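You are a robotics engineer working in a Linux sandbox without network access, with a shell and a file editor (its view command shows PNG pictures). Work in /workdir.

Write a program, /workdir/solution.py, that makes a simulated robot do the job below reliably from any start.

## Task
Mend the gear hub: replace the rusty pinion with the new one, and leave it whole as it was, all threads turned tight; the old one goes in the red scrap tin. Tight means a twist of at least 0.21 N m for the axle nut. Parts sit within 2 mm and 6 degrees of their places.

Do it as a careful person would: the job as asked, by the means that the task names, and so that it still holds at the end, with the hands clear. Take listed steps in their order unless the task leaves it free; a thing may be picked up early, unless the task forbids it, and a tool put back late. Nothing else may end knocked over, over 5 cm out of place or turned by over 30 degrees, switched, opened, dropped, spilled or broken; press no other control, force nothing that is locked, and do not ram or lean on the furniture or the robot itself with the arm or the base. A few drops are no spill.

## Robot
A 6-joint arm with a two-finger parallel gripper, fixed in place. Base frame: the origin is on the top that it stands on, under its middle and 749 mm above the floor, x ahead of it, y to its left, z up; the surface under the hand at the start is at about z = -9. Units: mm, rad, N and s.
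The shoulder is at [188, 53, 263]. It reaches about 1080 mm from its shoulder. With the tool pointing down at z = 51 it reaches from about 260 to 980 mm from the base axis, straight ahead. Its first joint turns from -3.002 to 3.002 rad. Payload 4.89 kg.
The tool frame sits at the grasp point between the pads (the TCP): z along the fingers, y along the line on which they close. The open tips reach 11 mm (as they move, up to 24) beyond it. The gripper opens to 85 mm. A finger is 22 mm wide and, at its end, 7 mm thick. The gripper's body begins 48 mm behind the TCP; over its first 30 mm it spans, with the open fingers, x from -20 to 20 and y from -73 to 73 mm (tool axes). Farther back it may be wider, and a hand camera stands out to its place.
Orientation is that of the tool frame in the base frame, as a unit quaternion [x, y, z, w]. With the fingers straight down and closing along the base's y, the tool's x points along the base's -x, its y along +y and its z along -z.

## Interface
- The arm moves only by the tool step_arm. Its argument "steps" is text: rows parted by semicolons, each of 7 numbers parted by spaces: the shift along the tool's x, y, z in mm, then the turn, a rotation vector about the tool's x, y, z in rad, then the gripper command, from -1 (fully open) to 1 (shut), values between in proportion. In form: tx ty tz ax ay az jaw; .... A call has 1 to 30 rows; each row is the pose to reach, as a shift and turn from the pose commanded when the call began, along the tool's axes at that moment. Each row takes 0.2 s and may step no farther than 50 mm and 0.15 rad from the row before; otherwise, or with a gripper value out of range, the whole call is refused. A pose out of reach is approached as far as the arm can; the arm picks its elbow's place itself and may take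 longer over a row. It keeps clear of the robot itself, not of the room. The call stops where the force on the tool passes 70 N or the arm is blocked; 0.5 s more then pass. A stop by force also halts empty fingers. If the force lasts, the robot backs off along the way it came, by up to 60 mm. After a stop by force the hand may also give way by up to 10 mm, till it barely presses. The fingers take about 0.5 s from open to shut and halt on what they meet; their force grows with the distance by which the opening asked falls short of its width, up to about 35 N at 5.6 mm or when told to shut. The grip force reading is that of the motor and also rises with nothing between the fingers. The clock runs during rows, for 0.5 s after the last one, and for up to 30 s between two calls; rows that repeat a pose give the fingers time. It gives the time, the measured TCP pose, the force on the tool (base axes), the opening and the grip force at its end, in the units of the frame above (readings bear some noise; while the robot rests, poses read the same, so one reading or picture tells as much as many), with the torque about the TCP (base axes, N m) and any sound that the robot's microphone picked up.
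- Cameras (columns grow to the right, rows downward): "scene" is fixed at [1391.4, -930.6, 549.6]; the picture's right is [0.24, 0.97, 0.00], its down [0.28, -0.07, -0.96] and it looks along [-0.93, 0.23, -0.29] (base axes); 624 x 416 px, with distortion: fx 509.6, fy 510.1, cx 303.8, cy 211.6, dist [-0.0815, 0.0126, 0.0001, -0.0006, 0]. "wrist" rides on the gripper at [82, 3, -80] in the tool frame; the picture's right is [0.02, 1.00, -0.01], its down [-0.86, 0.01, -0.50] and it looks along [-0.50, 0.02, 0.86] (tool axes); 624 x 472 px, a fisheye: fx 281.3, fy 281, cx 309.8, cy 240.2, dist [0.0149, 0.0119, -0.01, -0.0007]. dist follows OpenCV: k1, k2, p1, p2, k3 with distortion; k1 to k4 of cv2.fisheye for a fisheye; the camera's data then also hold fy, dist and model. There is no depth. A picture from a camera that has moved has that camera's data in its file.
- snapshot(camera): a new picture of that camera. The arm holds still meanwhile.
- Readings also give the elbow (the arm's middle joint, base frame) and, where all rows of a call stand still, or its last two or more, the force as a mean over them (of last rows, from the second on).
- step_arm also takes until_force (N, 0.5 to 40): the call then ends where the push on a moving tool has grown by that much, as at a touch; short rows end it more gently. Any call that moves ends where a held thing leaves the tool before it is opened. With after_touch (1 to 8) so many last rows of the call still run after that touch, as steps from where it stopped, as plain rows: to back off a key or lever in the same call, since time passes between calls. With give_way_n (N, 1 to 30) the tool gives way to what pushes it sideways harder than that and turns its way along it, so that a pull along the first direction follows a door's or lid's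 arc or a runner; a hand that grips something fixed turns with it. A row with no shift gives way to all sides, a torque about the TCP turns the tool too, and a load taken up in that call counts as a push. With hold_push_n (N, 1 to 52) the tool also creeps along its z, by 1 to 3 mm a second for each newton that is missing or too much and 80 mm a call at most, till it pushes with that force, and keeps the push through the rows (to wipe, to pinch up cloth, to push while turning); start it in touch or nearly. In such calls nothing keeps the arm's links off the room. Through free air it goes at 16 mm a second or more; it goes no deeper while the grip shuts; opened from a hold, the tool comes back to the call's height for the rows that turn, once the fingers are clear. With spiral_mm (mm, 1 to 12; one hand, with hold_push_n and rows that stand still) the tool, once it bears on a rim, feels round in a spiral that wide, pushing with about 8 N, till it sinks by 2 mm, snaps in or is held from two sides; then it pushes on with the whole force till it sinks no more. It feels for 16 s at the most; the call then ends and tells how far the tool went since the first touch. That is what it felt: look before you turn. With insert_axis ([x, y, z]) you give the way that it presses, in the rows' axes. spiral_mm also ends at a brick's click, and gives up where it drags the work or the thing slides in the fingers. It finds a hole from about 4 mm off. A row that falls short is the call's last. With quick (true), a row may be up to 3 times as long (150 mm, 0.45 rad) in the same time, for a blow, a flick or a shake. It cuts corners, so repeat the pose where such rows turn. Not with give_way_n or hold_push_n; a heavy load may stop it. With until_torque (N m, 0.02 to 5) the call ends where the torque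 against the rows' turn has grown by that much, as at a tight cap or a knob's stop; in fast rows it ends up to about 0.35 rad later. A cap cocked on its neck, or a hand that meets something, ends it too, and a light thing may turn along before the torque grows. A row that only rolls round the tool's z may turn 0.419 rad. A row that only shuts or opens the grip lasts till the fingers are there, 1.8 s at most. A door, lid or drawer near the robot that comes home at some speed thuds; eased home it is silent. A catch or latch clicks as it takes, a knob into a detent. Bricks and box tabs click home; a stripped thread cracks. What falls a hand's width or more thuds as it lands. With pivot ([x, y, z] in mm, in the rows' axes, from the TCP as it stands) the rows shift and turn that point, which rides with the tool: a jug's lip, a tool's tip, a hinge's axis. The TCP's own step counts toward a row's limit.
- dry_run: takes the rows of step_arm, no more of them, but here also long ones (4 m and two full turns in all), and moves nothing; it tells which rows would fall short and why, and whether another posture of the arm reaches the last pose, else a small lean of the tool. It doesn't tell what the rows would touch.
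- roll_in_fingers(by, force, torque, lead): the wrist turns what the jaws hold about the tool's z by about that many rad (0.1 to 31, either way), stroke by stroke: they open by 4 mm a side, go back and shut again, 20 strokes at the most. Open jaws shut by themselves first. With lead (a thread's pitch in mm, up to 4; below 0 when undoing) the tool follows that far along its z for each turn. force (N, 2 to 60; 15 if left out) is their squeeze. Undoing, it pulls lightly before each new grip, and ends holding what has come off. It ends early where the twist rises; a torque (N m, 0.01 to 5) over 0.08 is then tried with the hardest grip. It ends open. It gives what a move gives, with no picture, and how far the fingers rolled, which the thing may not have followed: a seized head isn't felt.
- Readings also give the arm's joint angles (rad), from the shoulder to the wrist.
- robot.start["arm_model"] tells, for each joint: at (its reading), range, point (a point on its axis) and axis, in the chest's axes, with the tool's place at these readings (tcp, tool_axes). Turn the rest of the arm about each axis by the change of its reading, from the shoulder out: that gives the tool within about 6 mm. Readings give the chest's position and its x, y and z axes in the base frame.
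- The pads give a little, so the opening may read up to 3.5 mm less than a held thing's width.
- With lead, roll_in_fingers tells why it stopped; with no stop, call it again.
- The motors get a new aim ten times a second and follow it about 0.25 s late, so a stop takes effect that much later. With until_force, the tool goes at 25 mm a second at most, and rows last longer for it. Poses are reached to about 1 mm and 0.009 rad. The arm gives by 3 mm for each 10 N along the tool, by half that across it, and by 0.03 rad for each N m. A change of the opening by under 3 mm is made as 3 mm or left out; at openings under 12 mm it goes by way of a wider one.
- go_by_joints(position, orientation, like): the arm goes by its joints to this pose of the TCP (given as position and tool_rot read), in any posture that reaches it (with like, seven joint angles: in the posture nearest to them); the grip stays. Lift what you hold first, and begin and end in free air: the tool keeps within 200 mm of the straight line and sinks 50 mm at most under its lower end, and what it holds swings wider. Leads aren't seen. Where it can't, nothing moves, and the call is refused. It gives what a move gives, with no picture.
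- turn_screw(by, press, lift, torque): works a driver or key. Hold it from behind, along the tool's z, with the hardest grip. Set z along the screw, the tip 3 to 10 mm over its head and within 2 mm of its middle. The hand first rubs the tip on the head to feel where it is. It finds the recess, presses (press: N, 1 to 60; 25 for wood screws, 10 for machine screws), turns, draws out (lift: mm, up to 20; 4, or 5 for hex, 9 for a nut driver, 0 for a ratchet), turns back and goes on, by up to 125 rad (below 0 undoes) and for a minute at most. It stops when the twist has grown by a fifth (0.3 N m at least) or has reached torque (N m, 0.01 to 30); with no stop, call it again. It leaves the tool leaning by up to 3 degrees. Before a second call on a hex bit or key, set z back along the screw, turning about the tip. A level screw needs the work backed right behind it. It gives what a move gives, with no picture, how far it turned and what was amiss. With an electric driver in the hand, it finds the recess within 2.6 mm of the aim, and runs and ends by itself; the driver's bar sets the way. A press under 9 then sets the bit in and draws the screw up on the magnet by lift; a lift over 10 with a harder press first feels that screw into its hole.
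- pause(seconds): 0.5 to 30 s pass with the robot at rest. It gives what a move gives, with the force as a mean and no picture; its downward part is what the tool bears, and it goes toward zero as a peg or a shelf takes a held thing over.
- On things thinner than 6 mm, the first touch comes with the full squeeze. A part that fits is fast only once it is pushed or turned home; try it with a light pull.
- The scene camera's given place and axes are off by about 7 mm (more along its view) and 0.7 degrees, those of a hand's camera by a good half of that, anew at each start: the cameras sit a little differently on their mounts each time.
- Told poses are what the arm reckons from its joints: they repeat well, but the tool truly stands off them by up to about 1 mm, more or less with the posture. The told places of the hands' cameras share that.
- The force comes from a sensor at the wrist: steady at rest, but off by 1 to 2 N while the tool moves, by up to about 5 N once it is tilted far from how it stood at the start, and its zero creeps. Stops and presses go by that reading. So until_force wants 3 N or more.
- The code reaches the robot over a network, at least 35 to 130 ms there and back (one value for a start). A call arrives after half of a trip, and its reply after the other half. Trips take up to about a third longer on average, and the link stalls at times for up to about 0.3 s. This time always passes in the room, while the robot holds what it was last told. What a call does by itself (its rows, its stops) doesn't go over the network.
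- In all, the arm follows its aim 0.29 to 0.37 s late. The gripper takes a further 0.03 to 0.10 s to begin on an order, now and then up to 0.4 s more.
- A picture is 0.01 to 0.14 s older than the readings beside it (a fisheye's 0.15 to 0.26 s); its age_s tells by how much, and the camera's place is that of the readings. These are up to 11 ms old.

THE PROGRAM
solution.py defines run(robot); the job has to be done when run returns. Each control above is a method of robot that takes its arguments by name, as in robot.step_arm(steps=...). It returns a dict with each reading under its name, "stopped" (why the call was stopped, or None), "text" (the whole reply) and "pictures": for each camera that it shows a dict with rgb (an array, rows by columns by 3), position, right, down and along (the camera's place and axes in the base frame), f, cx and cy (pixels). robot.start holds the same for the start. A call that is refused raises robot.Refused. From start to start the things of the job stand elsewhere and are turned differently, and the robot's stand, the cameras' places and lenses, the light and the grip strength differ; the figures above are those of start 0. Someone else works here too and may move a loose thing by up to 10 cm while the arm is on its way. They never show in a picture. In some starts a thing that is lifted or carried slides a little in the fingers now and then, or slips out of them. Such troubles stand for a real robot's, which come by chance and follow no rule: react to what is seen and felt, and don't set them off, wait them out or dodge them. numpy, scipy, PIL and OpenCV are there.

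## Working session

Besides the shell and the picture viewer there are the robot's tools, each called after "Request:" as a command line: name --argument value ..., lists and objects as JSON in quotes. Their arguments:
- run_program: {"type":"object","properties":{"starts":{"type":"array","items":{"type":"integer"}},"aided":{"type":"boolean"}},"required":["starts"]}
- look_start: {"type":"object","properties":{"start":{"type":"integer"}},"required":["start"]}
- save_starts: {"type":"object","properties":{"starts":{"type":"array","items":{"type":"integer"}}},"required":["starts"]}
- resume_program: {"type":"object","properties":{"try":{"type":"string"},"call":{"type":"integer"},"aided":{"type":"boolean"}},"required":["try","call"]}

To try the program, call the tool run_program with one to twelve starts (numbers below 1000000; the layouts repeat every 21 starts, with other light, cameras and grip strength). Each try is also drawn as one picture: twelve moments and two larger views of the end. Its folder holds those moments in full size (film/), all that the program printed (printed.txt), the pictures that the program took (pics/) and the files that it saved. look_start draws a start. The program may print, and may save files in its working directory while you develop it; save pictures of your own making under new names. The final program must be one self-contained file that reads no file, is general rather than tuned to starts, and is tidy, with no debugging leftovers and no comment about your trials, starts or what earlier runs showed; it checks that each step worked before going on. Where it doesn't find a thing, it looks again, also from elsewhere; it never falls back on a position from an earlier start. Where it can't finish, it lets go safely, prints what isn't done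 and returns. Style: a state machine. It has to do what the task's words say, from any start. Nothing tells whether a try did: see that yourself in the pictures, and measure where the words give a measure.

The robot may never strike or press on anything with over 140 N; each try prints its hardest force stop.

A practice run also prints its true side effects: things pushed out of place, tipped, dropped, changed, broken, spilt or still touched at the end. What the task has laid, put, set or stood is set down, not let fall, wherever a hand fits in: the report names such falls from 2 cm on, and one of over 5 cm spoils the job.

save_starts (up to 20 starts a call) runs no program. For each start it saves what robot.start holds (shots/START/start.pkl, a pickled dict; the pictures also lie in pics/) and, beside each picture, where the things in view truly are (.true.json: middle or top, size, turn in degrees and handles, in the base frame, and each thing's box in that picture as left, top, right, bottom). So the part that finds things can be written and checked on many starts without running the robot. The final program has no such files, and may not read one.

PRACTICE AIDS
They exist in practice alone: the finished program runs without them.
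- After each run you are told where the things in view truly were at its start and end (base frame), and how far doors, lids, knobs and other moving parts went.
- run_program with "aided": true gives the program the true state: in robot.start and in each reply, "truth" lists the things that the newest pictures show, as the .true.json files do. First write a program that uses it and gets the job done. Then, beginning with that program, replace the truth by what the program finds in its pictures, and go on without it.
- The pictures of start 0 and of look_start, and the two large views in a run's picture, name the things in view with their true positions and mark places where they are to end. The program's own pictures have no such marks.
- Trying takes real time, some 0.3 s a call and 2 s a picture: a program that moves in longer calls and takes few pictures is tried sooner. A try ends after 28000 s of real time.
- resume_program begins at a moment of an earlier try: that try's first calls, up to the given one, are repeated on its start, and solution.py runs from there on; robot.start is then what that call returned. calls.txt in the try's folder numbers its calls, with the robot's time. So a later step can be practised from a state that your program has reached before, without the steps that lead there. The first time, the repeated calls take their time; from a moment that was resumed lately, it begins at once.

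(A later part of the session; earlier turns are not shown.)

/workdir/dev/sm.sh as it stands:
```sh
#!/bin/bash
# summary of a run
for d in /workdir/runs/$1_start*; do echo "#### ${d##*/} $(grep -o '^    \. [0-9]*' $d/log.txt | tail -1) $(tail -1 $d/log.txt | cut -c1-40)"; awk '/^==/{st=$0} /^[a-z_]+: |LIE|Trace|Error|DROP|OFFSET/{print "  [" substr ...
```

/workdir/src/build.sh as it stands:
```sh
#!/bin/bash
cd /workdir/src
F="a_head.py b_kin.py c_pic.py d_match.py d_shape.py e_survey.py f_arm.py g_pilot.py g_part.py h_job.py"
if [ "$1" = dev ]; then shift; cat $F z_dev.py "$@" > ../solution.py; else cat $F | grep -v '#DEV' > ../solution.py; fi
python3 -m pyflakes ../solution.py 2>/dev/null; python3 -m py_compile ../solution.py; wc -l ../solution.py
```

Request:
run_program --starts '[115,118,6,1050,117,31]' --aided true

```text
start 115: the program ran to its end; ended at 940 s after 519 calls; force stops 0; side effects: none; picture: runs/040_start115/film.png
truly, at the start (base frame, mm): hub holder middle [431.0, -279.0, 52.0], turned 161.0 degrees; new pinion middle [225.0, -264.0, 4.0], turned 91.0 degrees; hub shell middle [431.0, -279.0, 48.0], turned 161.0 degrees; sprocket middle [431.0, -279.0, 88.0], turned 161.0 degrees; axle nut middle [431.0, -279.0, 99.0], turned 161.0 degrees; hub scrap top [470.0, -100.0, -5.0], turned -161.0 degrees; orange t-shirt middle [-74.0, -332.0, 28.0], its own corners (two of the hem, then the upper outer ends) [[-67.0, -265.0, -7.0], [-54.0, -330.0, -7.0], [-141.0, -355.0, 12.0], [-21.0, -273.0, -7.0]], the middle of its top edge [-106.0, -430.0, -7.0], 15% lying open; reamer middle [231.0, -791.0, 321.0], turned to -0.0 degrees (shut 0.0, open 360.0); citrus press middle [237.0, -791.0, 276.0], turned 94.0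 degrees; green spares dish middle [236.0, -249.0, -2.0], turned 162.0 degrees
truly, at the end (base frame, mm): hub holder middle [431.0, -279.0, 52.0], turned 161.0 degrees; hub shell middle [432.0, -278.0, 48.0], turned 163.0 degrees; sprocket middle [432.0, -278.0, 88.0], turned 162.0 degrees; axle nut middle [431.0, -279.0, 99.0], turned -154.0 degrees; rusty pinion middle [470.0, -101.0, 3.0], turned -180.0 degrees; hub scrap top [470.0, -100.0, -5.0], turned -161.0 degrees; red scrap tin middle [470.0, -100.0, 6.0], turned -161.0 degrees; green spares dish middle [236.0, -249.0, -2.0], turned 162.0 degrees; leaflet middle [796.0, -402.0, 124.0], turned -168.0 degrees; orange half middle [539.0, -702.0, 174.0], turned -121.0 degrees
truly, parts that move: reamer turns from 0 (shut) to 360 (open) degrees: -0 at the start, -0 to -0 on the way, -0 at the end
left [] clock 940.3

start 118: the program ran to its end; ended at 1075 s after 615 calls; force stops 0; side effects: none; picture: runs/040_start118/film.png
truly, at the start (base frame, mm): hub holder middle [214.0, -454.0, 58.0], turned 132.0 degrees; new pinion middle [-5.0, -346.0, 8.0], turned 85.0 degrees; hub shell middle [214.0, -454.0, 53.0], turned 132.0 degrees; sprocket middle [214.0, -454.0, 94.0], turned 132.0 degrees; axle nut middle [214.0, -454.0, 106.0], turned 79.0 degrees; hub scrap top [309.0, -652.0, 0.0], turned 129.0 degrees; red scrap tin middle [309.0, -652.0, 11.0], turned 129.0 degrees; green spares dish middle [15.0, -353.0, 2.0], turned 135.0 degrees; leaflet middle [213.0, -826.0, 128.0], turned 139.0 degrees
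truly, at the end (base frame, mm): hub holder middle [214.0, -453.0, 58.0], turned 133.0 degrees; hub shell middle [214.0, -452.0, 53.0], turned 133.0 degrees; sprocket middle [214.0, -454.0, 94.0], turned 152.0 degrees; axle nut middle [214.0, -453.0, 105.0], turned 74.0 degrees; rusty pinion middle [308.0, -652.0, 8.0], turned 151.0 degrees; hub scrap top [309.0, -652.0, 0.0], turned 129.0 degrees; red scrap tin middle [309.0, -652.0, 11.0], turned 129.0 degrees; green spares dish middle [15.0, -353.0, 2.0], turned 135.0 degrees; leaflet middle [213.0, -826.0, 128.0], turned 139.0 degrees
left [] clock 1075.4

start 6: the program ran to its end; ended at 1340 s after 695 calls; force stops 0; side effects: none; picture: runs/040_start6/film.png
truly, at the start (base frame, mm): hub holder middle [262.0, -226.0, 63.0], turned 169.0 degrees; new pinion middle [52.0, -269.0, 11.0], turned -99.0 degrees; hub shell middle [262.0, -226.0, 58.0], turned 169.0 degrees; sprocket middle [262.0, -226.0, 100.0], turned 169.0 degrees; axle nut middle [262.0, -226.0, 112.0], turned 169.0 degrees; hub scrap top [475.0, -173.0, 3.0], turned 175.0 degrees; orange half middle [357.0, -708.0, 180.0], turned -122.0 degrees; reamer middle [48.0, -793.0, 325.0], turned to -0.0 degrees (shut 0.0, open 360.0); green spares dish middle [63.0, -252.0, 5.0], turned -147.0 degrees
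truly, at the end (base frame, mm): hub holder middle [262.0, -226.0, 63.0], turned 169.0 degrees; hub shell middle [262.0, -227.0, 58.0], turned 166.0 degrees; sprocket middle [262.0, -226.0, 100.0], turned -111.0 degrees; axle nut middle [262.0, -226.0, 112.0], turned 65.0 degrees; rusty pinion middle [474.0, -174.0, 11.0], turned -151.0 degrees; hub scrap top [474.0, -174.0, 3.0], turned 175.0 degrees; green spares dish middle [63.0, -252.0, 5.0], turned -147.0 degrees; red scrap tin middle [474.0, -174.0, 14.0], turned 175.0 degrees; leaflet middle [613.0, -415.0, 132.0], turned -179.0 degrees
truly, parts that move: reamer turns from 0 (shut) to 360 (open) degrees: -0 at the start, -0 to -0 on the way, -0 at the end
left [] clock 1340.4

start 1050: the program ran to its end; ended at 1007 s after 531 calls; force stops 0; side effects: none; picture: runs/040_start1050/film.png
truly, at the start (base frame, mm): hub holder middle [128.0, -559.0, 53.0], turned 106.0 degrees; new pinion middle [39.0, -396.0, 3.0], turned -83.0 degrees; hub shell middle [128.0, -559.0, 49.0], turned 106.0 degrees; sprocket carrier middle [128.0, -559.0, 82.0], turned 106.0 degrees; sprocket middle [128.0, -559.0, 90.0], turned 106.0 degrees; axle nut middle [128.0, -559.0, 103.0], turned -88.0 degrees; hub scrap top [291.0, -666.0, -5.0], turned 111.0 degrees; press arm middle [-444.0, -689.0, 545.0], turned to 74.8 degrees (shut 0.0, open 75.0); reamer middle [-418.0, -718.0, 324.0], turned to 0.0 degrees (shut 0.0, open 360.0); citrus press middle [-414.0, -722.0, 278.0], turned 42.0 degrees
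truly, at the end (base frame, mm): hub holder middle [128.0, -559.0, 53.0], turned 106.0 degrees; hub shell middle [127.0, -560.0, 49.0], turned 105.0 degrees; sprocket carrier middle [127.0, -559.0, 82.0], turned 105.0 degrees; sprocket middle [128.0, -558.0, 90.0], turned 105.0 degrees; axle nut middle [128.0, -559.0, 102.0], turned 15.0 degrees; rusty pinion middle [291.0, -666.0, 3.0], turned 120.0 degrees; hub scrap top [291.0, -666.0, -5.0], turned 111.0 degrees; green spares dish middle [46.0, -389.0, -4.0], turned 113.0 degrees; red scrap tin middle [291.0, -666.0, 6.0], turned 111.0 degrees; leaflet middle [229.0, -907.0, 116.0], turned 135.0 degrees
truly, parts that move: press arm turns from 0 (shut) to 75 (open) degrees: 74.8 at the start, 74.8 to 74.8 on the way, 74.8 at the end; reamer turns from 0 (shut) to 360 (open) degrees: 0 at the start, 0 to 0 on the way, 0 at the end
left [] clock 1006.9

start 117: the program ran to its end; ended at 1061 s after 592 calls; force stops 0; side effects: none; picture: runs/040_start117/film.png
truly, at the start (base frame, mm): hub holder middle [434.0, 30.0, 62.0], turned -135.0 degrees; new pinion middle [219.0, -216.0, 12.0], turned 14.0 degrees; hub shell middle [434.0, 30.0, 58.0], turned -135.0 degrees; sprocket middle [434.0, 30.0, 99.0], turned -135.0 degrees; axle nut middle [434.0, 30.0, 113.0], turned 26.0 degrees; hub scrap top [537.0, -185.0, 4.0], turned -81.0 degrees; orange half middle [608.0, -608.0, 183.0], turned -112.0 degrees; orange dish middle [617.0, -647.0, 167.0], turned -77.0 degrees; orange half middle [626.0, -686.0, 183.0], turned -42.0 degrees; reamer middle [318.0, -746.0, 327.0], turned to 0.0 degrees (shut 0.0, open 360.0); citrus press middle [323.0, -745.0, 283.0], turned 103.0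 degrees; leaflet middle [729.0, -310.0, 128.0], turned -169.0 degrees; drinking glass middle [579.0, -820.0, 213.0], turned -77.0 degrees; red scrap tin middle [537.0, -185.0, 14.0], turned -81.0 degrees
truly, at the end (base frame, mm): hub holder middle [434.0, 30.0, 62.0], turned -135.0 degrees; hub shell middle [433.0, 31.0, 58.0], turned -136.0 degrees; sprocket middle [434.0, 31.0, 99.0], turned -76.0 degrees; axle nut middle [434.0, 30.0, 111.0], turned -71.0 degrees; rusty pinion middle [539.0, -185.0, 12.0], turned -149.0 degrees; hub scrap top [537.0, -185.0, 4.0], turned -81.0 degrees; red scrap tin middle [537.0, -185.0, 14.0], turned -81.0 degrees; green spares dish middle [228.0, -188.0, 6.0], turned 179.0 degrees
truly, parts that move: reamer turns from 0 (shut) to 360 (open) degrees: 0 at the start, 0 to 0 on the way, 0 at the end
left [] clock 1061.4

start 31: the program ran to its end; ended at 878 s after 495 calls; force stops 0; side effects: none; picture: runs/040_start31/film.png
truly, at the start (base frame, mm): hub holder middle [431.0, -279.0, 52.0], turned 161.0 degrees; new pinion middle [225.0, -264.0, 4.0], turned 91.0 degrees; hub shell middle [431.0, -279.0, 48.0], turned 161.0 degrees; sprocket middle [431.0, -279.0, 88.0], turned 161.0 degrees; axle nut middle [431.0, -279.0, 99.0], turned 161.0 degrees; hub scrap top [470.0, -100.0, -5.0], turned -161.0 degrees; red scrap tin middle [470.0, -100.0, 6.0], turned -161.0 degrees; leaflet middle [796.0, -402.0, 124.0], turned -168.0 degrees
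truly, at the end (base frame, mm): hub holder middle [431.0, -279.0, 52.0], turned 161.0 degrees; hub shell middle [431.0, -278.0, 48.0], turned 163.0 degrees; sprocket middle [431.0, -278.0, 87.0], turned 161.0 degrees; axle nut middle [431.0, -279.0, 99.0], turned -47.0 degrees; rusty pinion middle [471.0, -100.0, 3.0], turned 180.0 degrees; hub scrap top [470.0, -100.0, -5.0], turned -161.0 degrees; red scrap tin middle [470.0, -100.0, 6.0], turned -161.0 degrees; green spares dish middle [236.0, -249.0, -2.0], turned 162.0 degrees; leaflet middle [796.0, -402.0, 124.0], turned -168.0 degrees; orange half middle [539.0, -702.0, 174.0], turned -121.0 degrees
left [] clock 878.2
```

```bash
cd /workdir/src && ./build.sh && cd /workdir && wc -l solution.py && awk 'length>120' solution.py | head; grep -n "DEV\|dev_" solution.py | head; bash dev/sm.sh 040 | tail -80
```

```text
1886 ../solution.py
1886 solution.py
#### 040_start1050     . 1007 The hub is mended: new pinion in, nut ti
   [fit sprocket] DROP sprocket [ 38.  41. 140.]
   [fit sprocket] fit: dropped
   [search sprocket]   LIE 0.23 [39. 42. 54.] tilt 67 pic 44 true [39. 41. 54.] 67
   [search sprocket]   LIE 0.20 [39. 42. 54.] tilt 67 pic 56 true [39. 41. 54.] 67
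   [search sprocket]   LIE 0.38 [-33. 180.  32.] tilt 74 pic 60 true [39. 41. 54.] 67
   [search sprocket]   LIE 0.14 [226. -89.  12.] tilt 61 pic 64 true [39. 41. 54.] 67
   [search sprocket]   LIE -0.05 [152. -44.  36.] tilt 114 pic 68 true [39. 41. 54.] 67
   [search sprocket]   LIE -0.34 [ -5. -24.  35.] tilt 131 pic 72 true [39. 41. 54.] 67
   [park sprocket] down 10.2
   [check_upright sprocket]   LIE 0.94 [110. 155.   6.] tilt 0 pic 77 true [110. 155.   8.] 0
#### 040_start115     . 940 The hub is mended: new pinion in, nut ti
   [park carrier] DROP carrier [ 40. -92. 115.]
   [park carrier] park: dropped
   [search carrier]   LIE 0.45 [ 41. -93.  17.] tilt 16 pic 20 true [ 39. -93.  18.] 17
   [check_upright carrier]   LIE 0.63 [   5. -174.   14.] tilt 0 pic 25 true [   4. -174.   15.] 0
      2   [fit nut] spiral
   [fit nut] fit: the nut doesn't go on
   [park nut] down 5.58
   [check_upright nut]   LIE 0.96 [ -56. -130.    7.] tilt 179 pic 59 true [ -56. -130.    8.] 0
#### 040_start117     . 1061 The hub is mended: new pinion in, nut ti
   [check_upright new pinion]   LIE 0.48 [ -56. -281.    9.] tilt 180 pic 33 true [ -56. -280.   10.] 0
   [fit sprocket] DROP sprocket [  0. -55. 140.]
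   [fit sprocket] fit: dropped
   [search sprocket]   LIE 0.56 [  -2. -114.   10.] tilt 165 pic 52 true [  -2. -114.   11.] 166
   [search sprocket]   LIE 0.63 [  -2. -114.   10.] tilt 165 pic 56 true [  -2. -114.   11.] 166
   [check_upright sprocket]   LIE 0.64 [253. 119.   6.] tilt 179 pic 61 true [252. 119.   8.] 180
   [check_upright sprocket]   LIE 0.79 [252. 119.   6.] tilt 180 pic 65 true [252. 119.   8.] 180
   [park sprocket] down 2.55
   [check_upright sprocket]   LIE 0.89 [232.  45.   6.] tilt 0 pic 70 true [231.  45.   8.] 0
   [check_upright sprocket]   LIE 0.97 [231.  44.   6.] tilt 0 pic 74 true [231.  45.   8.] 0
#### 040_start118     . 1075 The hub is mended: new pinion in, nut ti
   [lift carrier] lift: the part left the fingers
   [park carrier] down 2.69
   [check_upright carrier]   LIE 0.58 [ 63. 153.  13.] tilt 1 pic 23 true [ 63. 153.  13.] 0
   [check_upright new pinion]   LIE 0.40 [124. 109.   8.] tilt 0 pic 39 true [125. 109.   8.] 0
   [grasp gear ring] grasp: the fingers closed to 0 mm, not to 29 mm
   [fit sprocket] DROP sprocket [ 57.  -1. 138.]
   [fit sprocket] fit: dropped
   [search sprocket]   LIE 0.55 [88. 12. 18.] tilt 20 pic 61 true [88. 12. 17.] 20
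   [search sprocket]   LIE 0.58 [88. 12. 17.] tilt 20 pic 65 true [88. 12. 17.] 20
   [park sprocket] down 8.54
   [check_upright sprocket]   LIE 0.96 [168.  19.   5.] tilt 0 pic 70 true [168.  19.   6.] 0
#### 040_start31     . 878 The hub is mended: new pinion in, nut ti
   [park nut] down 4.06
   [check_upright nut]   LIE 0.99 [ -85. -115.    6.] tilt 179 pic 17 true [ -85. -115.    7.] 0
   [park carrier] DROP carrier [-13. -25. 136.]
   [park carrier] park: dropped
   [search carrier]   LIE 0.08 [-2.  7. 71.] tilt 148 pic 24 true [ -71. -102.   16.] 8
   [search carrier]   LIE 0.61 [ -71. -102.   15.] tilt 6 pic 36 true [ -71. -102.   16.] 8
   [fit gear ring] spiral
#### 040_start6     . 1340 The hub is mended: new pinion in, nut ti
   [park nut] park: the part left the fingers
   [search nut]   LIE 0.96 [ 99. 141.   6.] tilt 179 pic 17 true [ 99. 141.   7.] 0
   [lift rusty pinion] lift: the part left the fingers
   [park new pinion] down 2.6
   [check_upright new pinion]   LIE 0.55 [ 19. 185.   8.] tilt 1 pic 42 true [ 19. 185.   8.] 0
   [fit carrier] fit: the part left the fingers
   [search carrier]   LIE 0.07 [228. 116.  19.] tilt 72 pic 58 true [220. 191.  17.] 137
   [search carrier]   LIE 0.77 [220. 191.  16.] tilt 139 pic 70 true [220. 191.  17.] 137
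   [check_upright carrier]   LIE 0.69 [270. 182.  13.] tilt 2 pic 75 true [270. 182.  14.] 0
   [fit sprocket] DROP sprocket [ 41.  33. 141.]
   [fit sprocket] fit: dropped
   [search sprocket]   LIE 0.48 [84. 66.  9.] tilt 166 pic 84 true [84. 66. 10.] 166
   [search sprocket]   LIE 0.50 [84. 66.  9.] tilt 167 pic 88 true [84. 66. 10.] 166
   [park sprocket] down 2.83
   [check_upright sprocket]   LIE 0.68 [321. 244.   5.] tilt 179 pic 93 true [321. 245.   6.] 180
   [check_upright sprocket]   LIE 0.68 [321. 245.   5.] tilt 180 pic 97 true [321. 245.   6.] 180
   [check_upright sprocket]   LIE 0.87 [311. 177.   5.] tilt 1 pic 102 true [311. 177.   6.] 0
   [check_upright sprocket]   LIE 0.98 [311. 176.   5.] tilt 0 pic 106 true [311. 177.   6.] 0
```

```bash
cd /workdir && sed -n 1,470p solution.py
```

```text
"""Mend a gear hub: take it apart, swap the rusty pinion for the new one, and build it up again.

The hub stands upright in a holder. From the top, nut, sprocket, carrier, shell and gear ring come off
and are stood on free places of the table. The rusty pinion goes into the red tin and the new one onto
its seat; then all goes back as it was turned, and the nut is tightened. Everything is found with the
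wrist camera, heights are felt with the fingertips. Units are mm, rad, N and N m, in the base frame.
"""
import math
import time
from collections import namedtuple
from contextlib import suppress
from itertools import islice, product, takewhile

import cv2
import numpy as np
from scipy import ndimage
from scipy.optimize import least_squares, minimize
from scipy.spatial import ConvexHull, KDTree
from scipy.spatial.transform import Rotation

UP = np.array([0.0, 0.0, 1.0])


def unit(angle):
    return np.array([math.cos(angle), math.sin(angle), 0.0])


def wrap(angle, period=2 * math.pi):
    return (angle + period / 2) % period - period / 2


def at_height(point, z):
    return np.array([point[0], point[1], z], float)


def apart(a, b):
    """Distance between two points as seen from above."""
    return math.hypot(a[0] - b[0], a[1] - b[1])


def bearing(vector):
    return math.atan2(vector[1], vector[0])


def tilt_of(axis):
    return math.atan2(math.hypot(axis[0], axis[1]), axis[2])


def tip_length(opening):
    """How far the fingertips reach beyond the TCP at this opening."""
    return math.sqrt(57.5 ** 2 - (opening / 2 - 5.5) ** 2) - 33


# flip: +1 or -1, the side to which the wrist is bent; width: that of an unusual grip to be taken there
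Pose = namedtuple("Pose", "p R flip width", defaults=[None])

COLUMN = np.array([60.0, 0.0, 263.0])
SIDE, UPPER_ARM, FOREARM, WRIST, HAND = 134.0, 425.0, 392.0, 100.0, 242.0
JOINT_RANGE = np.array([[-2.9, -1.6, 0.15, -1.12, -2.9, -3.1], [2.9, 1.9, 2.78, 4.7, 2.9, 3.1]])
STAND_PLATE = np.array([[-125.0, -206.0, 62.0], [141.0, 123.0, 100.0]])
STAND_POLE = np.array([-87.0, -168.0])
COUNTER, OVERHANG = (105.0, 165.0), 55.0  # a counter may overhang the table: from what height to what, and how far
HAND_BALLS = np.array([[0, 0, -242, 60], [0, 0, -160, 48], [0, 0, -104, 58], [84, 3, -102, 26],
                       [0, 45, -62, 32], [0, -45, -62, 32], [0, 20, 7, 25], [0, -20, 7, 25.0]])


def facing(heading, lean=0.0):
    """Tool down with the camera on the side of heading; a lean over 0 tips its rear that way."""
    return Rotation.from_euler("ZYX", [heading, lean, math.pi]).as_matrix()


def heading_of(R):
    return math.atan2(R[1, 1], R[0, 1]) + math.pi / 2


def lean_of(R):
    return math.asin(-R[2, 0])


def shifted(pose, by):
    return pose._replace(p=pose.p + by)


def rolled(pose, angle):
    return pose._replace(R=pose.R @ Rotation.from_rotvec(angle * UP).as_matrix())


def round_column(radius, azimuth, z):
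    return at_height(COLUMN + radius * unit(azimuth), z)


def wrist_frame(p, z, flip):
    """Joints 1 and 5, the wrist's middle from the column and the axis of joint 5."""
    middle = p - HAND * z - COLUMN
    q1 = bearing(middle) - math.asin(min(1, SIDE / math.hypot(*middle[:2])))
    left = unit(q1 + math.pi / 2)
    q5 = math.acos(z @ left) * flip
    return q1, q5, middle, np.cross(left, z) / math.sin(q5)


def with_roll(p, z, q6, flip):
    """The pose with this tool axis and this angle of the last joint."""
    x = wrist_frame(p, z, flip)[3]
    return rolled(Pose(p, np.column_stack([x, np.cross(z, x), z]), flip), q6)


def joints_of(pose):
    x, _, z = pose.R.T
    q1, q5, middle, axis = wrist_frame(pose.p, z, pose.flip)
    end = middle + WRIST * axis
    out, rise = end @ unit(q1), end[2]
    bend = (out ** 2 + rise ** 2 - UPPER_ARM ** 2 - FOREARM ** 2) / (2 * UPPER_ARM * FOREARM)
    q3 = math.acos(max(-1, min(1, bend)))
    q2 = math.atan2(out, rise) - math.atan2(FOREARM * math.sin(q3), UPPER_ARM + FOREARM * math.cos(q3))
    q4 = wrap(q2 + q3 - math.atan2(axis[2], -axis @ unit(q1)) - 1.8) + 1.8
    return np.array([q1, q2, q3, q4, q5, math.atan2(x @ np.cross(z, axis), x @ axis)])


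def skeleton(q):
    """The shoulder's axis, the elbow, the forearm's end and the tool's pose at these joints."""
    ahead, left = unit(q[0]), unit(q[0] + math.pi / 2)

    def pitched(angle):
        return ahead * math.sin(angle) + UP * math.cos(angle)

    elbow = COLUMN + UPPER_ARM * pitched(q[1])
    end = elbow + FOREARM * pitched(q[1] + q[2])
    axis = pitched(q[1] + q[2] - q[3] - math.pi / 2)
    z = left * math.cos(q[4]) + np.cross(axis, left) * math.sin(q[4])
    tool = Pose(end + SIDE * left - WRIST * axis + HAND * z,
                np.column_stack([axis, np.cross(z, axis), z]), np.sign(q[4]))
    return left, elbow, end, rolled(tool, q[5])


def to_segment(points, a, b):
    t = np.clip((points - a) @ (b - a) / ((b - a) @ (b - a)), 0, 1)
    return np.linalg.norm(points - a - np.outer(t, b - a), axis=1)


def to_stand(points):
    """Distances to the robot's plate and column."""
    plate = np.linalg.norm(points - points.clip(*STAND_PLATE), axis=1)
    return np.minimum(plate, to_segment(points, at_height(COLUMN, 100), COLUMN + 8 * UP) - 78)


class Surroundings:
    """What the arm has to keep clear of."""

    def __init__(self):
        self.table = 0.0
        self.fixed = self.rim = None
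        self.posts = {}  # name: (foot, radius, height) of each upright thing on the table

    def inside(self, points):
        """How far the points lie within the table's rim, short of a counter that may overhang it."""
        return -(points[..., :2] @ self.rim[:, :2].T + self.rim[:, 2]).max(-1) - OVERHANG

    def room(self, q, ignoring=(), load=()):
        """The least clearance in mm at these joints; load holds points carried in the tool's frame."""
        left, elbow, end, tool = skeleton(q)
        hand, girth = tool.p + HAND_BALLS[:, :3] @ tool.R.T, HAND_BALLS[:, 3]
        upper_arm, forearm = np.linspace(COLUMN, elbow, 6)[2:] + 138 * left, np.linspace(elbow, end, 6)
        gaps = [400 * (q - JOINT_RANGE[0]), 400 * (JOINT_RANGE[1] - q),
                to_stand(hand) - girth, to_stand(end[None]) - 69,
                to_segment(hand, COLUMN, COLUMN + 142 * left) - 76 - girth,
                to_segment(hand, COLUMN + 138 * left, elbow + 138 * left) - 55 - girth,
                np.linalg.norm(hand[:, :2] - STAND_POLE, axis=1) - 50 - girth,
                np.linalg.norm(upper_arm[:, :2] - STAND_POLE, axis=1) - 106,
                np.linalg.norm(forearm[:, :2] - STAND_POLE, axis=1) - 86]
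        bulk = np.vstack([upper_arm, forearm, end + SIDE * left, hand[:-2]])
        size = np.r_[[50] * 9, 70, 70, girth[:-2]]
        gaps.append(bulk[:, 2] - size - self.table)
        tips = tool.p + np.vstack([[0, 25, 12], [0, -25, 12], *load]) @ tool.R.T
        bulk, size = np.vstack([bulk, tips]), np.r_[size, 12, 12, np.zeros(len(load))]
        if self.fixed is not None:
            gaps.append(self.fixed.query(bulk, distance_upper_bound=170)[0] - size - 15)
        if self.rim is not None:
            inside, heights = self.inside(bulk), bulk[:, 2] - self.table
            to_rim = np.minimum(np.hypot(inside.clip(0), heights - heights.clip(*COUNTER)), inside + OVERHANG)
            gaps.append((to_rim - size)[len(upper_arm) + len(forearm) - 1:])
        for name, (foot, radius, height) in self.posts.items():
            if name not in ignoring:
                beside = np.linalg.norm((bulk - foot)[:, :2], axis=1) - radius
                above = bulk[:, 2] - foot[2] - height
                gaps.append(np.hypot(beside.clip(0), above.clip(0)) + np.maximum(beside, above).clip(None, 0) - size)
        return np.concatenate(gaps).min()


def between(start, goal, share, out=0.0, z=None):
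    """A pose part way from start to goal round the robot's column, moved outward and to the height z."""
    def polar(pose):
        x, y, _ = pose.p - COLUMN
        return np.r_[math.hypot(x, y), math.atan2(y, x), pose.p[2], joints_of(pose)[5], pose.R[:, 2]]

    radius, azimuth, height, q6, *axis = (1 - share) * polar(start) + share * polar(goal)
    place = round_column(radius + out, azimuth, height if z is None else z)
    return with_roll(place, axis / np.linalg.norm(axis), q6, goal.flip)


def sweep(start, goal):
    """Poses from start to goal, each within a row of the one before."""
    count = 1
    while True:
        poses = [between(start, goal, share) for share in np.linspace(0, 1, count + 1)]
        excess = max(max(np.linalg.norm(a.p - b.p) / 30, Rotation.from_matrix(a.R.T @ b.R).magnitude() / 0.14)
                     for a, b in zip(poses, poses[1:]))
        if excess <= 1 or count > 300:
            return poses[1:] if excess > 1e-3 else []
        count = math.ceil(count * excess)


def line(start, by, step):
    """Poses along a straight shift, step mm apart at most."""
    count = max(1, math.ceil(np.linalg.norm(by) / step))
    return [shifted(start, by * (k + 1) / count) for k in range(count)]


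class Picture:
    """A picture with the pose and lens of its camera, and the hand as it stood."""

    def __init__(self, data, hand=None, opening=85.0):
        self.rgb = data["rgb"].astype(np.float32)
        self.lens = data
        self.hand, self.opening = hand, opening
        self.place = self.told_place = np.array(data["position"], float)
        self.axes = self.told_axes = np.column_stack([data["right"], data["down"], data["along"]])

    def correct(self, mount):
        """Apply a shift and turn (tool axes) of the camera on its bracket."""
        R = self.hand.R
        self.place = self.told_place + R @ mount[:3]
        self.axes = R @ Rotation.from_rotvec(mount[3:]).as_matrix() @ R.T @ self.told_axes
        return self

    def project(self, points):
        x, y, z = np.moveaxis((points - self.place) @ self.axes, -1, 0)
        k = self.lens["dist"]
        r = np.hypot(x, y) + 1e-6
        t = np.arctan2(r, z)
        if self.lens["model"] == "fisheye":
            t2 = t * t
            bent = np.where(t < 1.1, t * (1 + t2 * (k[0] + t2 * (k[1] + t2 * (k[2] + t2 * k[3])))), 9)
        else:
            a = np.tan(np.minimum(t, 0.8))
            bent = np.where(t < 0.8, a * (1 + a * a * (k[0] + a * a * k[1])), 9)
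        return np.stack([self.lens["f"] * x * bent / r + self.lens["cx"],
                         self.lens["fy"] * y * bent / r + self.lens["cy"]], -1)

    def colours(self, points):
        """Colours at a two-dimensional array of points."""
        uv = self.project(points).astype(np.float32)
        return cv2.remap(self.rgb, uv, None, cv2.INTER_CUBIC, borderMode=cv2.BORDER_REPLICATE).clip(0, 255)

    def shows(self, points):
        """Which points lie in the frame and not behind the hand."""
        uv = self.project(points)
        seen = ((uv > 1) & (uv < np.array(self.rgb.shape[1::-1]) - 2)).all(-1)
        if self.hand is None:
            return seen
        eye = self.hand.R.T @ (self.place - self.hand.p)
        dx, dy, dz = np.moveaxis((points - self.place) @ self.hand.R, -1, 0)
        for face in (-13, 13):
            t = (face - eye[0]) / np.minimum(dx, -1e-3)
            out = abs(eye[1] + t * dy) - self.opening / 2
            back = tip_length(self.opening) - (eye[2] + t * dz)
            finger = (back > -5) & (out > -5 - np.maximum(0, back - 35)) & (out < 14 + 0.5 * back)
            seen &= ~finger & (eye[2] + t * dz > -42)
        return seen


def level_grid(middle, half, cell):
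    """Points of a level square; rows run along y, columns along x."""
    steps = np.arange(-round(half / cell), round(half / cell) + 1) * cell
    x, y = np.meshgrid(steps, steps)
    return np.dstack([x, y, 0 * x]) + middle


def mosaic(pictures, grid):
    """The median colour that the pictures give each point; black where none shows it."""
    seen = np.array([p.shows(grid) for p in pictures])
    layers = np.sort(np.where(seen[..., None], [p.colours(grid) for p in pictures], np.inf), axis=0)
    count = seen.sum(0)[None, ..., None]
    low, high = (np.take_along_axis(layers, k, 0)[0] for k in (np.maximum(count - 1, 0) // 2, count // 2))
    return np.where(count[0] > 0, (low + high) / 2, 0).astype(np.float32)


Rim = namedtuple("Rim", "height radius teeth depth", defaults=(0, 0.0))
Sighting = namedtuple("Sighting", "score foot phase scale")


def by_score(found):
    return found.score


def edges_of(shade, cell):
    """The edges in a blurred image: doubled direction, of length 1 on the locally strongest edge."""
    along_y, along_x = np.gradient(shade, cell, axis=(0, 1))
    energy = (along_x ** 2 + along_y ** 2).sum(-1)
    strongest = cv2.GaussianBlur(ndimage.maximum_filter(energy, round(1.6 / cell) * 2 + 1), (0, 0), 0.5 / cell)
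    return ((along_x + 1j * along_y) ** 2).sum(-1) / (strongest + 0.02)


def edge_field(picture, middle, half, cell):
    """The edges that the picture shows on a level square."""
    grid = level_grid(middle, half, cell)
    shade = cv2.GaussianBlur(np.sqrt(picture.colours(grid) + 30), (0, 0), 0.55 / cell)
    return edges_of(shade, cell) * picture.shows(grid)


def outline(rim, phase, scale):
    """Points of a rim as complex numbers, and their doubled normals."""
    angle = np.linspace(0, 2 * math.pi, 216, endpoint=False)
    radius = rim.radius + np.interp(abs(wrap(rim.teeth * angle)), [0.6, 2.2], [rim.depth, -rim.depth])
    points = scale * radius * np.exp(1j * (angle + phase))
    tangent = np.roll(points, -1) - np.roll(points, 1)
    return points, -(tangent / abs(tangent)) ** 2


def match(picture, rims, foot, reach, scales, taken=()):
    """The best place for an upright part with these rims, within reach of foot and off the taken posts."""
    cell = 0.8
    half = reach + max(scales) * max(r.radius + r.depth for r in rims) + 2
    teeth = max(r.teeth for r in rims)
    fields = [edge_field(picture, foot + UP * r.height * np.mean(scales), half, cell) for r in rims]
    grid = level_grid(foot, half, cell)
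    outside = np.linalg.norm(grid - foot, axis=-1) > reach
    for other, radius, _ in taken:
        outside |= np.linalg.norm((grid - other)[..., :2], axis=-1) < radius
    peaks = []
    for scale in scales:
        for phase in np.arange(6) * math.pi / (3 * teeth) if teeth else [0.0]:
            total = 0
            for rim, field in zip(rims, fields):
                points, normals = outline(rim, phase, scale / cell)
                n = math.ceil(abs(points).max())
                kernel = np.zeros((2 * n + 1, 2 * n + 1), np.complex64)
                np.add.at(kernel, (points.imag.round().astype(int) + n, points.real.round().astype(int) + n), normals)
                total += sum(cv2.filter2D(np.float32(f(field)), -1, f(kernel)) for f in (np.real, np.imag))
            total[outside] = -np.inf
            best = np.unravel_index(total.argmax(), total.shape)
            peaks.append(Sighting(total[best], grid[best], phase, scale))
    return refine(picture, rims, max(peaks, key=by_score), len(scales) > 1)


def refine(picture, rims, rough, free_scale):
    """Slide, turn and, if allowed, grow the rims until they lie on the edges."""
    cell = 0.3
    fields = [edge_field(picture, rough.foot + UP * r.height * rough.scale, 1.05 * rough.scale * r.radius + 5, cell)
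              for r in rims]

    def varied(v):
        return rough.foot + [v[0], v[1], 0], rough.phase + 0.05 * v[2], rough.scale + 0.03 * v[3] * free_scale

    def misfit(v):
        fits = []
        for rim, field in zip(rims, fields):
            points, normals = outline(rim, *varied(v)[1:])
            at = np.array([points.imag + v[1], points.real + v[0]]) / cell + len(field) // 2
            fits.append((ndimage.map_coordinates(field, at, order=1) * normals.conj()).real.mean())
        return -np.mean(fits)

    simplex = np.vstack([np.zeros(4), 0.4 * np.eye(4)])
    best = minimize(misfit, np.zeros(4), method="Nelder-Mead",
                    options=dict(initial_simplex=simplex, xatol=np.inf, fatol=1e-4))
    return Sighting(-best.fun, *varied(best.x))


def hole_phase(picture, holes, seen):
    """The direction of one of the dark holes that lie evenly round this rim of the part seen."""
    angles = np.radians(np.arange(360))
    circle = np.array([[seen.foot + seen.scale * (holes.radius * unit(angle) + holes.height * UP) for angle in angles]])
    shade = np.log(picture.colours(circle)[0].mean(-1) + 10)
    dark = (ndimage.median_filter(shade, 15, mode="wrap") - shade).clip(0) * picture.shows(circle)[0]
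    return np.angle(dark @ np.exp(1j * holes.teeth * angles)) / holes.teeth


def calibrate(pictures, rim, top):
    """From views of one level circle near top: the camera's mount, the circle's middle and its scale."""
    mount, scales, reach = np.zeros(6), np.arange(0.88, 1.25, 0.05), 25
    flat = [rim._replace(height=0)]
    compass = np.array([unit(k * math.pi / 2) for k in range(4)])
    for _ in range(2):
        views = []
        for picture in pictures:
            seen = match(picture.correct(mount), flat, top, reach, scales)
            if seen.score > 0.4:
                rays = seen.foot + seen.scale * rim.radius * compass - picture.place
                views.append((picture, rays @ picture.axes, np.linalg.norm(rays[0]) / 1500))

        def misses(v):
            out = [v[:3] / 4, v[3:6] / 0.008]
            for picture, rays, blur in views:
                rays = rays @ picture.correct(v[:6]).axes.T
                hits = picture.place + rays * (v[8] - picture.place[2]) / rays[:, 2:]
                out.append((np.linalg.norm(hits - v[6:9], axis=1) - v[9] * rim.radius) / blur)
            return np.concatenate(out)

        if len(views) < 0.7 * len(pictures):
            return None
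        fit = least_squares(misses, np.r_[mount, top, np.mean(scales)], loss="soft_l1", x_scale="jac")
        mount, top, scale = fit.x[:6], fit.x[6:9], fit.x[9]
        scales, reach = [scale - 0.01, scale + 0.01], 4
    return (mount, top, scale) if np.percentile(abs(fit.fun), 80) < 3 else None


Tier = namedtuple("Tier", "bottom top radius teeth depth", defaults=(0, 0.0))
Lie = namedtuple("Lie", "score middle R")


def oriented_edges(picture, blur):
    """The edges of the whole picture, pixel by pixel."""
    return edges_of(cv2.GaussianBlur(np.sqrt(picture.rgb + 30), (0, 0), blur), 0.55 / blur).astype(np.complex64)


class Shape:
    """A part as a stack of round tiers with a bore, about its middle and with its axis along z."""

    def __init__(self, tiers, bores, scale):
        height = max(tier.top for tier in tiers)
        self.scale, self.teeth = scale, tiers[0].teeth
        self.tiers = scale * (np.array(tiers)[:, :3] - [height / 2, height / 2, 0])
        self.radius = self.tiers[:, 2].max()
        self.waist = self.tiers[self.tiers[:, 2] == self.radius, :2].mean()
        self.rims = [Rim(z - height / 2, *tier[2:]) for tier in tiers for z in tier[:2]
                     if not any(other.bottom <= z <= other.top and other.radius > tier.radius for other in tiers)]
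        self.rims += [Rim(-height / 2, bores[0]), Rim(height / 2, bores[1])]
        self.smooth, self.toothed = self.rim_pieces(False), self.rim_pieces(True)

    def rim_pieces(self, toothed):
        """The rims cut into short pieces: their middles and their runs."""
        middles, runs = [], []
        for rim in self.rims:
            flat = outline(rim._replace(depth=rim.depth * toothed), 0, self.scale)[0]
            flat = flat[::1 if toothed and rim.teeth else 4 if toothed else 8]
            loop = np.c_[flat.real, flat.imag, np.full(len(flat), rim.height * self.scale)]
            runs.append(np.roll(loop, -1, axis=0) - loop)
            middles.append(loop + runs[-1] / 2)
        bottom, top, radius = self.tiers[0]
        for tooth, z in product(range(self.teeth), np.linspace(bottom, top, 9)[1::2]):
            middles.append((radius + 0.5) * unit(2 * math.pi * (tooth + 0.2) / self.teeth) + z * UP)
            runs.append((top - bottom) / 6 * UP)
        return np.vstack(middles), np.vstack(runs)

    def depth(self, tilt):
        """How far the part reaches below its middle at this tilt."""
        return (self.tiers[:, 2:] * abs(math.sin(tilt)) - self.tiers[:, :2] * math.cos(tilt)).max()

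    def drawn(self, picture, middle, R, pieces):
        """The pieces of rims and flanks that the picture shows: their pixels, and doubled normals as long as they."""
        points, runs = pieces
        eye = R.T @ (picture.place - middle)
        for (bottom, top, radius), side in product(self.tiers, (1, -1)):
            if math.hypot(*eye[:2]) > radius:
                flank = radius * unit(bearing(eye) + side * math.acos(radius / math.hypot(*eye[:2])))
                points = np.vstack([points, flank + np.outer(np.linspace(bottom, top, 9)[1::2], UP)])
                runs = np.vstack([runs] + [(top - bottom) / 4 * UP] * 4)
        rays = eye - points
        nearest = -(points * rays)[:, :2].sum(1) / ((rays * rays)[:, :2].sum(1) + 1e-9)
        shown = picture.shows(middle + points @ R.T)
        for bottom, top, radius in self.tiers + [0.05, -0.05, -0.3]:
            enter, leave = np.sort(([[bottom], [top]] - points[:, 2]) / (rays[:, 2] + 1e-9), axis=0).clip(0, 1)
            innermost = points + nearest.clip(enter, leave)[:, None] * rays
            shown &= (enter == leave) | (np.hypot(*innermost.T[:2]) > radius)
        a, b = (picture.project(middle + (points + end * runs)[shown] @ R.T) @ [1, 1j] for end in (-0.5, 0.5))
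        girth = 2 * math.pi * self.radius * picture.lens["f"] / np.linalg.norm(eye)
        return (a + b) / 2, -(b - a) ** 2 / (abs(b - a) + 1e-9) / girth


def rough_lies(pictures, fields, shape, places):
    """For each of many tilts, the best of these places for the part's lowest point."""
```

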